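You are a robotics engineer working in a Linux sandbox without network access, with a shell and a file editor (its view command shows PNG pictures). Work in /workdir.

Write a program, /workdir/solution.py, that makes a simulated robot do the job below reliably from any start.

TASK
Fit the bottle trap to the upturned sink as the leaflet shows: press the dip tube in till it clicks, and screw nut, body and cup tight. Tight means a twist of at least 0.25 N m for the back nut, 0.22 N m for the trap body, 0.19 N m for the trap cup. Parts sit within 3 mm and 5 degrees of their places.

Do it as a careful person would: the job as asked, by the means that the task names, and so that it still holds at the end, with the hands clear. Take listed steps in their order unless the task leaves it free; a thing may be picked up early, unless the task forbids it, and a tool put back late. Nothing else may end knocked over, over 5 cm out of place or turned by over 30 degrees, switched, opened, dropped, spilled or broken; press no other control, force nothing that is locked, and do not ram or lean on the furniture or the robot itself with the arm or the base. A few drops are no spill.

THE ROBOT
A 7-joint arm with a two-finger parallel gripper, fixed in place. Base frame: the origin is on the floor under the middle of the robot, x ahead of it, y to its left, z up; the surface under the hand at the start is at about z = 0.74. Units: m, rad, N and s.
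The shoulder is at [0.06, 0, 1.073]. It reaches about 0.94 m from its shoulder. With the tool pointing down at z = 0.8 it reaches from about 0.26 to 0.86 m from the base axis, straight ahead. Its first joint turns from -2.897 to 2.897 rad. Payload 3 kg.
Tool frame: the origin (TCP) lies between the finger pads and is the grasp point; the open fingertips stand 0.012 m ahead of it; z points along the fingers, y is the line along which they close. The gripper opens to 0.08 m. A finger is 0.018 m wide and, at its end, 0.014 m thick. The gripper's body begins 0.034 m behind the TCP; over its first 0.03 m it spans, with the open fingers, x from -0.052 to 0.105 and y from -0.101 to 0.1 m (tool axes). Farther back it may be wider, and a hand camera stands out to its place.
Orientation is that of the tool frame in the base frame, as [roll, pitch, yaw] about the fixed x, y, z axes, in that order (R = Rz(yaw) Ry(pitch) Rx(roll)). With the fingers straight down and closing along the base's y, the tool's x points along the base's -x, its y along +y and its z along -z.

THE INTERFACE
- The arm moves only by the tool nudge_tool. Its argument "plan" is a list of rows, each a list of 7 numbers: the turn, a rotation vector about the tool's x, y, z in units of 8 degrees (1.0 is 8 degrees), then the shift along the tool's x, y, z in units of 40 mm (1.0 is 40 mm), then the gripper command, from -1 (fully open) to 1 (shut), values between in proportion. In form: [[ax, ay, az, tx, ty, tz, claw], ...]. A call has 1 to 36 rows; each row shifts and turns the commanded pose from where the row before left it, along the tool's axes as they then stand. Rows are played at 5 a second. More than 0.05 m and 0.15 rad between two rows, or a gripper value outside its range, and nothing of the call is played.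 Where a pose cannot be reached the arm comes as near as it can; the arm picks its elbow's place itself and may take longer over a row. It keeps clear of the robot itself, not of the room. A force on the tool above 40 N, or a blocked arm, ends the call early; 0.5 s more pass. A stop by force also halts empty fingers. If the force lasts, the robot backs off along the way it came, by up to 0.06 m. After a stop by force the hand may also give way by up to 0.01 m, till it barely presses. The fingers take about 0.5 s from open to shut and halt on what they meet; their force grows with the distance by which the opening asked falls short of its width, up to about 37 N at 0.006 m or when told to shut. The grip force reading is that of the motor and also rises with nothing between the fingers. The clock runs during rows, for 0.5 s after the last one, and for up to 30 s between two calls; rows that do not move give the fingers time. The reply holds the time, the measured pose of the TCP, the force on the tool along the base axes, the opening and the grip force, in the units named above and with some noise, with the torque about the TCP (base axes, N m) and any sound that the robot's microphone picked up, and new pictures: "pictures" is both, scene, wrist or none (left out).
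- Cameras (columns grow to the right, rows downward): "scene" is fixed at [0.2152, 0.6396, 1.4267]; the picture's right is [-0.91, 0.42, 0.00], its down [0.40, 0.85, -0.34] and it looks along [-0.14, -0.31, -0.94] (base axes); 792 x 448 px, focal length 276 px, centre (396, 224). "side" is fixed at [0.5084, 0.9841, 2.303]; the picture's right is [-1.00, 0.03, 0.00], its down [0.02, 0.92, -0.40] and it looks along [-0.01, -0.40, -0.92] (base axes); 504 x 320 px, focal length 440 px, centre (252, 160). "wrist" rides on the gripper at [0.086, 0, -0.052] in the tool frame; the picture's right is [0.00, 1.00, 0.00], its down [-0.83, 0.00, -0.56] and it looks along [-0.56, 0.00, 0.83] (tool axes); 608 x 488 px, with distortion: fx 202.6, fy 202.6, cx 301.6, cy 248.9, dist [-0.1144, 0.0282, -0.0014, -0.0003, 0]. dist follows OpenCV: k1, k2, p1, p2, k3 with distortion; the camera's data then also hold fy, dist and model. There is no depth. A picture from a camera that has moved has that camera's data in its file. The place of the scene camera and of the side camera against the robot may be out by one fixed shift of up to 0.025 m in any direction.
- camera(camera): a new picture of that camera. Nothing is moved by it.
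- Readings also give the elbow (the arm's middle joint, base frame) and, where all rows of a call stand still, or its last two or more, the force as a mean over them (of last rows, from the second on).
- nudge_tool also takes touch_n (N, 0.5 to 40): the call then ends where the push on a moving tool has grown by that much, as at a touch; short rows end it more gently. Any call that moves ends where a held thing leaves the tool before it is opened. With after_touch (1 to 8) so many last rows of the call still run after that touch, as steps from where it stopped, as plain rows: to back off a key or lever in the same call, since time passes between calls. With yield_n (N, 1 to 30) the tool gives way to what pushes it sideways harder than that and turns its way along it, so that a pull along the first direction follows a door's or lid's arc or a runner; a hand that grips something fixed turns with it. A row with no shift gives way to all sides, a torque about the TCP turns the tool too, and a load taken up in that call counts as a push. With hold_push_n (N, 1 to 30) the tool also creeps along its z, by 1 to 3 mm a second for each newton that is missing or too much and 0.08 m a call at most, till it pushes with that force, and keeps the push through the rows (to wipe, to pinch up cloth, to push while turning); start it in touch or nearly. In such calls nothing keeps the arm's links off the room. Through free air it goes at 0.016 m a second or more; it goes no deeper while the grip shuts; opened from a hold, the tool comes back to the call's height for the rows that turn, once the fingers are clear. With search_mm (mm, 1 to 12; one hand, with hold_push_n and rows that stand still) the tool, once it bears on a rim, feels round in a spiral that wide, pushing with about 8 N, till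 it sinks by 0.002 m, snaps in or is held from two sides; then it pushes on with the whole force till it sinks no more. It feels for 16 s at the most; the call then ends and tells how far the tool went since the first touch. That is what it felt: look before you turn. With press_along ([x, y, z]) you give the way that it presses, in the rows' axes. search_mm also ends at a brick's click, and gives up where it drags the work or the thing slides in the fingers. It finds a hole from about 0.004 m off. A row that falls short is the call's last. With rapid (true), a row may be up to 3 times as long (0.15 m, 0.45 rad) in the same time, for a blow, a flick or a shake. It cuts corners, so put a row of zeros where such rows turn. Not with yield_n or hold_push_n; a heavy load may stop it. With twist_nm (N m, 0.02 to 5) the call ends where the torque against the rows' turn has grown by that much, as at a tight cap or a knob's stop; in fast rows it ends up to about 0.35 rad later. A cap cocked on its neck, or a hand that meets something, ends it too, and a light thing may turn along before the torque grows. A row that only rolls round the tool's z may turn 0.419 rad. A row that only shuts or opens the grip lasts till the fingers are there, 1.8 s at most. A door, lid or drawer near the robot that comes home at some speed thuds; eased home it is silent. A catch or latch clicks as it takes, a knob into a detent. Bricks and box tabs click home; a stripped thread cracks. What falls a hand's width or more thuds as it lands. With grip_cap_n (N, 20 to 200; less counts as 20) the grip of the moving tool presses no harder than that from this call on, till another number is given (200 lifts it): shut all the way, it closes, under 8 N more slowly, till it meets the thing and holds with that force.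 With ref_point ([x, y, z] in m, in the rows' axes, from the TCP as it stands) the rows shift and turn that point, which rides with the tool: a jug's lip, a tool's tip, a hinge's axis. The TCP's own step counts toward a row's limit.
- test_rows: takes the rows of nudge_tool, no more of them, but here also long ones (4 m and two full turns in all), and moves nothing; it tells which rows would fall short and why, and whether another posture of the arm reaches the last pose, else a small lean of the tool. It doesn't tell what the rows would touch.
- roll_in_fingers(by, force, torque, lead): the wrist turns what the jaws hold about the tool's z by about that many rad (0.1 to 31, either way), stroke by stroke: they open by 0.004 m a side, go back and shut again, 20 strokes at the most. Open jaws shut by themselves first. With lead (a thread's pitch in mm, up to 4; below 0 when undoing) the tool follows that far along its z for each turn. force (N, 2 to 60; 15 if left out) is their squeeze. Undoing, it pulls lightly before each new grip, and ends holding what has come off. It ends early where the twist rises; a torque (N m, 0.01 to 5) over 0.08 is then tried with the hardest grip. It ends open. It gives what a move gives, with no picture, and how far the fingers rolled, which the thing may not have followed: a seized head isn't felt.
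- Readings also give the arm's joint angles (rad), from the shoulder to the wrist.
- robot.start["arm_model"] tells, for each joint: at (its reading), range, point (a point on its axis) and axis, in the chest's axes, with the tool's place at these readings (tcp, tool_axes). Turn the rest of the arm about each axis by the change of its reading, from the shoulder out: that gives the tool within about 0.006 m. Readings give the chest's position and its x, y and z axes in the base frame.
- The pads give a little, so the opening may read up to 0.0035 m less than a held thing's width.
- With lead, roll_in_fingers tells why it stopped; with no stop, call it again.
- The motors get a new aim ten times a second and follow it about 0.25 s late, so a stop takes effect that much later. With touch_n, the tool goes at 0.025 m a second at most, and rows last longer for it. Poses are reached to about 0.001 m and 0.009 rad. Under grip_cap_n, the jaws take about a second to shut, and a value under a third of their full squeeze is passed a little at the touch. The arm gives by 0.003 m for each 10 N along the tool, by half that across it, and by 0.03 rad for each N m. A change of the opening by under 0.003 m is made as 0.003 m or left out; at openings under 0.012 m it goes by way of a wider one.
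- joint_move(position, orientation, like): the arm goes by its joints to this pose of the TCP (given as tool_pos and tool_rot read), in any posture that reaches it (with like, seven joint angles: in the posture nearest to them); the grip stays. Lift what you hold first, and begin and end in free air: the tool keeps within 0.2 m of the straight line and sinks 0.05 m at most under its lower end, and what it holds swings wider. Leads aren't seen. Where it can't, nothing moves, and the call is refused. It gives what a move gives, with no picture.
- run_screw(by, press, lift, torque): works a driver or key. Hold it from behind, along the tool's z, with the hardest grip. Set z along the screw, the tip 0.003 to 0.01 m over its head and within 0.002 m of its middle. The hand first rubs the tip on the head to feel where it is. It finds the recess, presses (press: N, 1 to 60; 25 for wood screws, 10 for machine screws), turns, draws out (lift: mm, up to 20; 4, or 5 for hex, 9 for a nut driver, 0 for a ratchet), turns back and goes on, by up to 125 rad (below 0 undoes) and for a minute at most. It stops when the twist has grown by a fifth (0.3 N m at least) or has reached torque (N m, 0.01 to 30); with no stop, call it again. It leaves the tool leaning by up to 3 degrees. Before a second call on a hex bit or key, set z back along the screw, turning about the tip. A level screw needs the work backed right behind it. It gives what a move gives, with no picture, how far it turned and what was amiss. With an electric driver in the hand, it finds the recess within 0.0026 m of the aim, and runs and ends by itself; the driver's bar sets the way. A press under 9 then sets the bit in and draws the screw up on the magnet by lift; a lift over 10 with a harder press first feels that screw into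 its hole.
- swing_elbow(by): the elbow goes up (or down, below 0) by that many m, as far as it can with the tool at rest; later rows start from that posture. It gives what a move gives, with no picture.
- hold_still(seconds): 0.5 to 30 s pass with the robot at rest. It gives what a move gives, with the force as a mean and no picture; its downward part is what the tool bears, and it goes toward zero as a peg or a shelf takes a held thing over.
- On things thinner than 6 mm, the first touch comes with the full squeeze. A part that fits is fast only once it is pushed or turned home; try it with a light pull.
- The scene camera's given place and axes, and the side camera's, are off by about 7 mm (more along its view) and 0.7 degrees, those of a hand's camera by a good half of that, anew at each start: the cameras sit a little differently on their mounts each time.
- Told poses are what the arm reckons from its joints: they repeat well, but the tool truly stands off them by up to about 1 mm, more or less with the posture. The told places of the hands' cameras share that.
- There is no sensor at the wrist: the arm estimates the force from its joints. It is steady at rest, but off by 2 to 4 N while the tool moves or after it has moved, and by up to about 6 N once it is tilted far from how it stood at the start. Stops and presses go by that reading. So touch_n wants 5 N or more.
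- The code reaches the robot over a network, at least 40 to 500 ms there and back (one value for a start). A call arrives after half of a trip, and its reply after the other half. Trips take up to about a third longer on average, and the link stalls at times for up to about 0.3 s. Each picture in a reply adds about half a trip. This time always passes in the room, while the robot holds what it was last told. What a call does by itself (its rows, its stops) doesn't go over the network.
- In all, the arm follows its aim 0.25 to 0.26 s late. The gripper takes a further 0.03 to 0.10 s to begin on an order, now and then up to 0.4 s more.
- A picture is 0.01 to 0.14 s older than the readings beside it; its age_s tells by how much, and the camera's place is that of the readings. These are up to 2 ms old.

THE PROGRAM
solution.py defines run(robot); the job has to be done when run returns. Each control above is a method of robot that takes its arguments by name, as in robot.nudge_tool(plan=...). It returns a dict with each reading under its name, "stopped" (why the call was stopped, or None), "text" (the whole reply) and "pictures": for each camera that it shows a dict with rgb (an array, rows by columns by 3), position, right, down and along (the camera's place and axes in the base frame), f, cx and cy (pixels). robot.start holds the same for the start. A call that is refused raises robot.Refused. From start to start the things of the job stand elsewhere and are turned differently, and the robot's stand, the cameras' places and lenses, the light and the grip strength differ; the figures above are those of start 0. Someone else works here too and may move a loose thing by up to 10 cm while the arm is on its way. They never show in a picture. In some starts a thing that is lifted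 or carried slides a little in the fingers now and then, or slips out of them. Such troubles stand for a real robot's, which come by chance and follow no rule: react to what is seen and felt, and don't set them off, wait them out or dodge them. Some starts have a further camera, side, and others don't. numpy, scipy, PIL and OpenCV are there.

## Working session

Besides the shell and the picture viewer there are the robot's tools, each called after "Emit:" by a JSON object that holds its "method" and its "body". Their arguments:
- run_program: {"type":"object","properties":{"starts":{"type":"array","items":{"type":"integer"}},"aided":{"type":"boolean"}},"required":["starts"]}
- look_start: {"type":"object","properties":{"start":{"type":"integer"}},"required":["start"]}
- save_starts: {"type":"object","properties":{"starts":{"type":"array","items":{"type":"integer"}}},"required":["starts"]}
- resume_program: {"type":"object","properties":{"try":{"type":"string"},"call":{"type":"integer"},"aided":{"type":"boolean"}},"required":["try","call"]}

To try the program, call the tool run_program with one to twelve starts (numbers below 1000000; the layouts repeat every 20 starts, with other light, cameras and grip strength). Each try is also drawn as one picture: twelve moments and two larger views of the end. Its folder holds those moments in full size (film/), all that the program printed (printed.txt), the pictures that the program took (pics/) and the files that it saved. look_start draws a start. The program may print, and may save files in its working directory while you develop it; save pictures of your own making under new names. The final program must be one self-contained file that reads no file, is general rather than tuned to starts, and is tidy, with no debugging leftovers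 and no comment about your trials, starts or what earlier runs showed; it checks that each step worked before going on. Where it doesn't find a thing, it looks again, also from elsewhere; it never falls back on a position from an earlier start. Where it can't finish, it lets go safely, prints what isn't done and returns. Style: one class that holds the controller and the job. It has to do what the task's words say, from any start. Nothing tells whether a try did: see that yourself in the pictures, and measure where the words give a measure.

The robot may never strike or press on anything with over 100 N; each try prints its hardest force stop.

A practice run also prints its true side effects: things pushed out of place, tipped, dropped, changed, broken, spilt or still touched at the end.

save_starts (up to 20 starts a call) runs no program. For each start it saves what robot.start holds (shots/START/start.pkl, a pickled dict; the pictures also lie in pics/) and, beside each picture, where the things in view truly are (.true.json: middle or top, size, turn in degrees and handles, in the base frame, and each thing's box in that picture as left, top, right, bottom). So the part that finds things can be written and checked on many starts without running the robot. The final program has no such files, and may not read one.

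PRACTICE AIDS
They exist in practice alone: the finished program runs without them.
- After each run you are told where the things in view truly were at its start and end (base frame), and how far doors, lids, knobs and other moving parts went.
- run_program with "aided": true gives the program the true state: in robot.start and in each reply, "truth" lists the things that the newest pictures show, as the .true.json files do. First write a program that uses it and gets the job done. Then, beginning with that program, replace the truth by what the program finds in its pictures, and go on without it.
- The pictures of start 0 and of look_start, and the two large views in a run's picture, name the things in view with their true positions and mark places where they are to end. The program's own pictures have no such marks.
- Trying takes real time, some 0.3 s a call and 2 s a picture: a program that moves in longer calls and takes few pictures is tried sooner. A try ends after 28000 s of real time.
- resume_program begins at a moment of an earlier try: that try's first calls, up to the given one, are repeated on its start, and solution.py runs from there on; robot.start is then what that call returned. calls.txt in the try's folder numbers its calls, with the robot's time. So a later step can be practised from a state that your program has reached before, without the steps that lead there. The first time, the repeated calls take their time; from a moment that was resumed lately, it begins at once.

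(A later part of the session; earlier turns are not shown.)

View /workdir/dev/ends073.png

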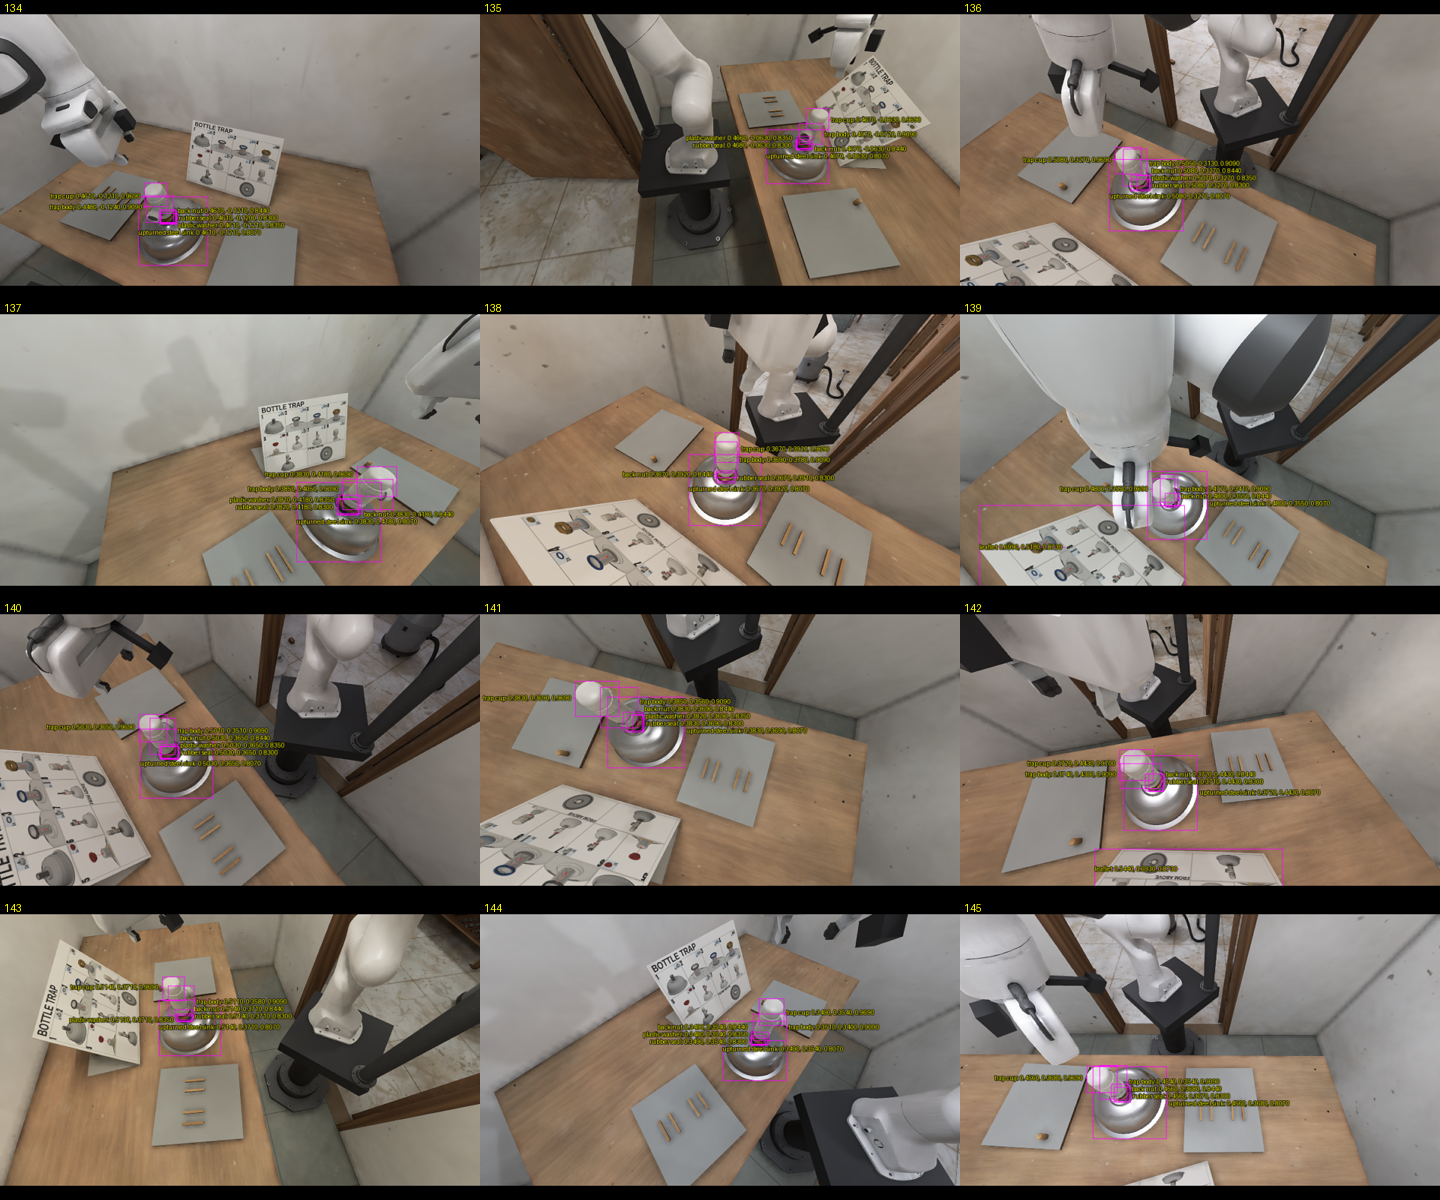

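```bash
cd /workdir && sed -n 1480,1871p solution.py
```

```text
                           if self.room(T, self.opening, load=self.load) > 0.025),
                          key=lambda item: item[0], default=(np.inf, None))
            if cost < np.inf:
                self.travel(T)
                view = self.picture()
                self.check_load(view)
                return self.chamfer(view)
        raise RuntimeError('there is no bare wood to see the tube against')

    def flip_tube(self):
        """Takes the tube's other end for its bottom."""
        self.things['tube'] = self.things['tube'] @ TUBE_FLIP
        self.chamfers.reverse()
        if self.held:
            self.load = self.load @ TUBE_FLIP

    def tube_is_right(self):
        """Whether the held tube's free end is the chamfered one; in doubt, the two ends are compared."""
        if self.chamfers[0] is None:
            self.chamfers[0] = self.measure_chamfer()
        return self.chamfers[0] > (0.85 if self.chamfers[1] is None else self.chamfers[1])

    def fetch(self, name):
        """Ends with a part in the hand as it is to be fitted, standing it up or turning it round on the way."""
        for _ in range(5):
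            if not (self.near_axis(name) and self.seen_on_stack(name)):
                self.locate(name)
            plan = self.plan_grasp(name, 'fitting')
            if name == 'tube' and self.chamfers == [None, None]:
                self.flip_tube()
                other = self.plan_grasp(name, 'fitting')
                if other and (not plan or other.cost < plan.cost):
                    plan = other
                else:
                    self.flip_tube()
            if plan:
                self.pick(name, plan)
                if name != 'tube' or self.tube_is_right():
                    return
                self.flip_tube()
            else:
                kinds = ('across',) if name == 'tube' else ('righting', 'across', 'upturned')
                plan = next(filter(None, (self.plan_grasp(name, kind) for kind in kinds)), None)
                if not plan:
                    self.drag(name)
                    continue
                self.pick(name, plan)
            self.put_down()
        raise RuntimeError(f'the {name} does not come to lie well')

    # ------------------------------------------------------------------ the job

    def axis(self, height=0.0):
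        """The point of the stack's axis at a height (mm) over the table."""
        return self.things['sink'][:3, 3] * [1, 1, 0] + (TABLE + height * MM) * Z

    def near_axis(self, name):
        return name in self.things and np.linalg.norm((self.centre(name) - self.axis())[:2]) < 0.04

    def track_stack(self, views):
        """Follows the sink, by the body on it where it is out of view; returns whether it was about where expected."""
        found = self.held != 'tube' and self.track_sink(views)
        if not found and 'body' in self.done:
            old, hiders = self.things['body'], self.others('body', 'leaflet', *BOARDS)
            T = self.fit('body', old, views, SWIVELLING, hiders, (3, 2, 1.5, 1, 1))
            found = self.score('body', T, views, hiders, 0.1) > SURE['body']
            if found and np.linalg.norm((T - old)[:3, 3]) > 3 * MM:
                self.shift_sink(shifted(self.things['sink'], (T - old)[:3, 3]))
        if not found:
            self.locate_sink()
        return found

    def seen_on_stack(self, name):
        """Looks for a part on the stack and records its pose; returns whether it is there."""
        rim, _, home = HEIGHTS[name]
        target = home + min(2 * self.shapes[name].centre[2] / MM, 70)
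        views = self.look_at(self.axis(target), 0.17, lean=0.2)
        if not self.track_stack(views):
            views = self.look_at(self.axis(target), 0.17, lean=0.2)
        yaws = {'nut': np.arange(4) * 15, 'body': np.arange(24) * 15}.get(name, [0])
        leans = {'seal': (12, 30, 48), 'washer': (12, 30, 48), 'nut': (15,), 'gasket': (12, 25)}.get(name, ())
        leans = [(X, 0)] + [(heading(k * np.pi / 6), lean * DEG) for lean in leans for k in range(12)]
        guesses = [pose(self.axis(height) + 21 * MM * (1 - np.cos(lean)) * np.cross(hinge, Z),
                        turn(hinge * lean) @ turn(Z * yaw * DEG))
                   for yaw in yaws for hinge, lean in leans for height in np.arange(home, min(rim, home + 50) + 6, 8)
                   if lean < 20 * DEG or height > rim - 16]
        shifts = np.concatenate([level_grid(4 * MM, 2 * MM) + lift * MM * Z for lift in np.arange(-4, 4, 1.5)])
        hiders = self.others(name, 'leaflet', *BOARDS)
        poses = [self.fit(name, T, views, [3 * MM] * 3 + [0.1] * 3, hiders, (2, 1.5, 1, 1))
                 for T in self.sweep(name, views, guesses, shifts, hiders)[:5]]
        poses += [self.fit(name, pose(T[:3, 3], axes(Z, T[:3, 0])), views, (MM, MM, 2 * MM, 0.001, 0.001, 0.05), hiders,
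                           (1.5, 1, 1)) for T in poses[:2]]
        merit, T = max(((self.merit(name, T, views, 0.15) + 0.03 * (tilt_of(T) < DEG), T) for T in poses),
                       key=lambda item: item[0])
        if merit > SURE[name]:
            self.things[name] = T
        return merit > SURE[name]

    def off_axis(self, name):
        """How far the middle of a part's own axis lies beside the stack's."""
        return (place(self.things[name], self.shapes[name].centre * Z) - self.axis()) * (X + Y)

    def inspect(self, name):
        """Whether a part is seen at home; one that is neither fast nor on its way there counts as loose again."""
        seen = self.seen_on_stack(name)
        bottom, tilt = (self.things[name][2, 3] - TABLE) / MM, tilt_of(self.things[name]) / DEG
        started = seen and all(np.less((np.linalg.norm(self.off_axis(name)) / MM, tilt, bottom), STARTED[name]))
        if name in self.stacked:
            self.stacked.remove(name)
        if started or name in self.fast:
            self.stacked.append(name)
        return started and tilt < 11 and bottom < HEIGHTS[name][2] + 3.5

    def fitting_turn(self, name):
        """The turn about the axis at which the held part is best set on the stack."""
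        options, unload = [], np.linalg.inv(self.load)
        for yaw in np.arange(18) * 20 * DEG:
            T = pose(self.axis(max(HEIGHTS[name][1], 112)), turn(Z * yaw)) @ unload
            room = self.room(T, self.span + 11 * MM)
            posture = self.posture(T) if room > -4 * MM else None
            if posture is not None:
                wanted = -2.4 if name in THREADED else 0
                options.append((self.strain(posture) + 0.2 * abs(posture[6] - wanted) - 50 * min(room, 0.01), yaw))
        if not options:
            raise RuntimeError(f'the {name} cannot be brought to the sink as it is held')
        return turn(Z * min(options)[1])

    def hover(self, name):
        """Brings the held part just over the stack, true to its axis; returns its turn about that axis."""
        height, R = HEIGHTS[name][0], None
        for attempt in range(6):
            if R is None:
                R = self.fitting_turn(name)
                self.travel(*(pose(self.axis(level), R) @ np.linalg.inv(self.load)
                              for level in (height + 30, max(HEIGHTS[name][1], 112))))
            else:
                self.move(pose(self.axis(height + 9), R) @ np.linalg.inv(self.load), 8 * MM)
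            view = self.picture()
            self.check_load(view)
            if not self.track_stack([view]):
                R = None
            elif np.linalg.norm(self.things[name][:3, 3] - self.axis(height + 9)) < 2 * MM + 0.5 * MM * attempt:
                return R
        raise RuntimeError(f'the {name} does not come to rest over the sink')

    def lower(self, height):
        """Lets the held part down till it touches or its bottom is at a height (mm); returns the height reached."""
        def level():
            return ((self.tool @ self.load)[2, 3] - TABLE) / MM

        self.rise((height - level()) * MM, MM, touch_n=6)
        return level()

    def set_on(self, name):
        """Sets the held part on the stack, feeling round for the way where it lands on a rim."""
        rim, entered, _ = HEIGHTS[name]
        through = rim - 8 if name == 'washer' else min(entered + 10, (rim + entered) / 2)
        R, unload, height = self.hover(name), np.linalg.inv(self.load), rim
        for aside in PROBES * (1.4 if name == 'tube' else 1):
            self.move(pose(self.axis(height + (6 if name == 'seal' else 3)) + aside, R) @ unload, 3 * MM)
            height = self.lower(entered - 0.5 * (name in LAID_ON) - 3 * (name in THREADED))
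            if name in LAID_ON or height < through:
                break
            self.rise(3.5 * MM)
        else:
            if name == 'tube':
                self.chamfers[0] = min(self.chamfers[0], 1) - 0.6
            self.rise((rim + 15 - height) * MM, 5 * MM)
            raise RuntimeError(f'the {name} does not find its way')
        self.stacked.append(name)
        if name in THREADED and self.tool[2, 2] < -np.cos(2 * DEG):
            self.held = None
            return
        self.rise(0.7 * MM)
        self.release()
        self.withdraw()

    def stand_over(self, height, opening, facing):
        """Brings the tool upright over the stack, its fingertips at a height (mm), true to the axis."""
        self.grip(opening)
        for _ in range(3):
            self.travel(pose(self.axis(height + 12), self.downward(facing)))
            if self.track_stack([self.picture()]):
                break
        self.move(pose(self.axis(height + 12), self.downward(facing)))

    def square_to(self, way):
        """The bearing for the camera, away from the robot, at which the fingers close along a given way."""
        outward = bearing(self.axis())
        return outward + (bearing(way) - outward) % np.pi - np.pi / 2

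    def comb(self, name):
        """Strokes a ring that hangs on the tail down with the fingertips, first nudging its high side off the rim."""
        rim, high = HEIGHTS[name][0], -heading(bearing(self.things[name][:3, 2]))
        facing = self.square_to(high)
        if tilt_of(self.things[name]) > 20 * DEG:
            self.stand_over(rim + 24, 0, facing)
            for height, way, pace in ((rim + 36, -12, 10), (rim + 14, -12, 2), (rim + 14, 7, 1.5), (rim + 30, 7, 8)):
                self.move(pose(self.axis(height) + way * MM * high, self.downward(facing)), pace * MM, touch_n=7)
        self.stand_over(rim + 18, 47 * MM, facing)
        self.rise(self.axis(HEIGHTS[name][2] + 20)[2] - self.tool[2, 3], 1.5 * MM, touch_n=7)
        self.rise(self.axis(160)[2] - self.tool[2, 3], 8 * MM)
        return self.inspect(name)

    def press(self, name, opening):
        """Presses a part with the fingertips, harder and harder till it clicks; returns its bottom's height (mm)."""
        length = 2 * self.shapes[name].centre[2]
        self.stand_over((place(self.things[name], length * Z)[2] - TABLE) / MM + 10, opening, bearing(self.axis()))
        self.rise(-20 * MM, MM, touch_n=6)
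        self.sounds = ''
        for force in (5, 9, 13, 18, 23, 27, 30, 30):
            self.push(force)
            bottom = (self.tool[2, 3] - 12 * MM - length - TABLE) / MM
            if self.clicked() if name == 'tube' else force > 20 and bottom < HEIGHTS[name][2] + 1.5:
                break
        self.push(*range(force - 8, 4, -8), 2)
        self.rise(0.03, 8 * MM)
        return bottom

    def clicked(self):
        return 'snap' in self.sounds or 'click' in self.sounds

    def seat_gasket(self):
        """Nudges the gasket into the middle of the bore and presses it in; returns whether it is home."""
        rim, _, home = HEIGHTS['gasket']
        for _ in range(3):
            if np.linalg.norm(self.off_axis('gasket')) < 1.1 * MM and tilt_of(self.things['gasket']) < 6 * DEG:
                break
            self.stand_over(rim + 22, 64 * MM, self.square_to(self.off_axis('gasket')))
            self.rise(-20.5 * MM, MM, touch_n=6)
            self.grip(38 * MM)
            self.grip(56 * MM)
            self.rise(0.03, 8 * MM)
            self.inspect('gasket')
        return 'gasket' in self.stacked and abs(self.press('gasket', 24 * MM) - home) < 1.5 and self.inspect('gasket')

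    def resists_pull(self):
        """Tries the tube with a light pull."""
        self.grip(44 * MM)
        fast = not self.move(pose(self.axis(HEIGHTS['tube'][2] + 94), self.aim[:3, :3]), 1.5 * MM, touch_n=8)
        if fast:
            self.grip(0)
            fast = self.rise(8 * MM, 0.5 * MM, touch_n=6)
            self.grip(44 * MM)
        self.rise(0.03, 8 * MM)
        return fast

    def seat_tube(self):
        """Presses the tube in; returns whether it is fast. One that goes down but does not hold is the wrong way up."""
        home = HEIGHTS['tube'][2]
        if self.press('tube', 12 * MM) < home + 3.5 and (self.clicked() or self.resists_pull()):
            self.things['tube'] = pose(self.axis(home))
            return True
        self.fast.discard('tube')
        if self.inspect('tube'):
            self.stacked.remove('tube')
            self.chamfers = [-np.inf, 0]
        return False

    def regrip(self, name):
        """Takes a threaded part anew from above, with the wrist wound back."""
        width, _, (low,) = GRIPS[name]
        if self.load is None:
            top = (self.things[name][2, 3] - TABLE + 2 * self.shapes[name].centre[2]) / MM
            self.stand_over(max(top, 134) + 10, (width + 18) * MM, bearing(self.axis()) + 2.6)
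        else:
            self.things[name] = self.tool @ self.load
            self.grip((width + 18) * MM)
        T, angle = self.things[name], -2.6 - self.joints[6]
        if name == 'nut':
            angle += (bearing(T[:3, :3].T @ self.tool[:3, 1]) - angle + np.pi / 6) % (np.pi / 3) - np.pi / 6
        self.roll(angle, 0.4)
        bottom = max((T[2, 3] - TABLE) / MM, HEIGHTS[name][2])
        over_collar = 1.2 * (name != 'cup')
        goal = pose(self.axis(bottom + low + 12 + over_collar), axes(-Z, self.aim[:3, 0]))
        if self.move(goal, 3 * MM, **{'touch_n': 8} if self.load is None else {}):
            raise RuntimeError(f'the fingers met the {name}')
        self.grip(0)
        if abs(self.reading['opening'] / MM - width) > 2.5:
            raise RuntimeError(f'the fingers do not sit well on the {name}')
        self.load = np.linalg.inv(self.tool) @ T

    def tighten(self, name):
        """Turns on in small steps, pressing the sink down; returns whether the twist is well over what is asked."""
        twists, tight = [0.2], False
        while not tight and len(twists) < 40 and (len(twists) < 8 or np.mean(twists[-6:]) > 0.13):
            if self.joints[6] > 1.9:
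                self.push(2)
                self.regrip(name)
            self.play([(Z * (0.015 if twists[-1] > 0.25 else 0.03), np.zeros(3))] + [STILL] * 3, hold_push_n=16)
            twists.append(self.reading['ft_torque'][2])
            tight = twists[-1] > 0.7 or min(twists[-2:]) > 0.52 or len(twists) > 12 and min(twists[-12:]) > 0.36
        self.push(2)
        return tight

    def screw(self, name):
        """Screws a part down stroke by stroke; returns whether it came tight."""
        tight, heights = False, []
        while not tight and len(heights) < 14:
            if heights or self.load is None or self.joints[6] > 0:
                self.regrip(name)
            if not heights:
                self.push(4, 8)
            stopped = self.roll(min(STROKE, 1.75 - self.joints[6]), 0.128, 2, hold_push_n=14, twist_nm=0.38)
            if not stopped:
                self.push(2)
            heights.append(((self.tool @ self.load)[2, 3] - TABLE) / MM)
            stuck = len(heights) > 3 and heights[-4] - heights[-1] < 1.2
            if heights[-1] < HEIGHTS[name][2] + 2.5 and (stopped or stuck):
                tight = self.tighten(name)
            elif stuck:
                break
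            elif stopped:
                self.roll(-0.8, 0.128)
        self.things[name], self.load = self.tool @ self.load, None
        self.grip((GRIPS[name][0] + 18) * MM)
        self.rise(0.04, 8 * MM)
        return tight

    def attempt(self, name):
        """Takes a part on from wherever it is; returns whether it is then fitted."""
        at_home = (name in self.stacked or self.near_axis(name)) and self.inspect(name)
        if name not in self.stacked:
            self.fetch(name)
            self.set_on(name)
            at_home = name in ('seal', 'washer', 'gasket') and self.inspect(name)
        if name not in self.stacked:
            return False
        if name in ('seal', 'washer'):
            return at_home or self.comb(name)
        if name not in THREADED:
            return self.seat_gasket() if name == 'gasket' else self.seat_tube()
        was_fast = name in self.fast
        if not self.screw(name):
            return False
        self.fast.add(name)
        return self.inspect(name) or was_fast

    def install(self, name):
        """Fits one part, trying again where something goes wrong; after a knock or a vain search all is found anew."""
        searches, lost = 0, False
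        for _ in range(14):
            setbacks = searches + self.knocks
            try:
                if lost:
                    self.locate_sink()
                    self.spot_parts()
                    lost = False
                if self.attempt(name):
                    return
            except self.troubles as trouble:
                print(f'{name}: {trouble}')
                searches += isinstance(trouble, LookupError)
                self.let_go()
            lost = lost or searches + self.knocks > setbacks
            if searches > 2 or self.knocks > 3:
                break
        raise RuntimeError(f'the {name} could not be fitted')

    def let_go(self):
        """Puts down what the hand holds, opens it and lifts it clear."""
        if self.held and self.reading['opening'] > self.opening + 2 * MM:
            try:
                self.put_down()
            except self.troubles as trouble:
                print(f'putting down: {trouble}')
        if self.held:
            T = self.tool @ self.load
            self.things[self.held] = self.resting(self.held, T[:3, :3], place(T, self.shapes[self.held].centre))
            self.chamfers = [None, None]
        self.held = self.load = None
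        try:
            self.grip(max(self.reading['opening'], self.span) + 14 * MM)
            self.rise(0.04, 8 * MM)
        except self.troubles as trouble:
            print(f'letting go: {trouble}')

    def run(self):
        try:
            self.survey()
            for name in PARTS:
                self.install(name)
                self.done.append(name)
                print(f'{name}: fitted')
            self.rise(0.06)
        except Exception as trouble:
            print(f'Stopped: {trouble}. Not done: {", ".join(name for name in PARTS if name not in self.done)}.')
            self.let_go()


def run(robot):
    TrapFitter(robot).run()
```

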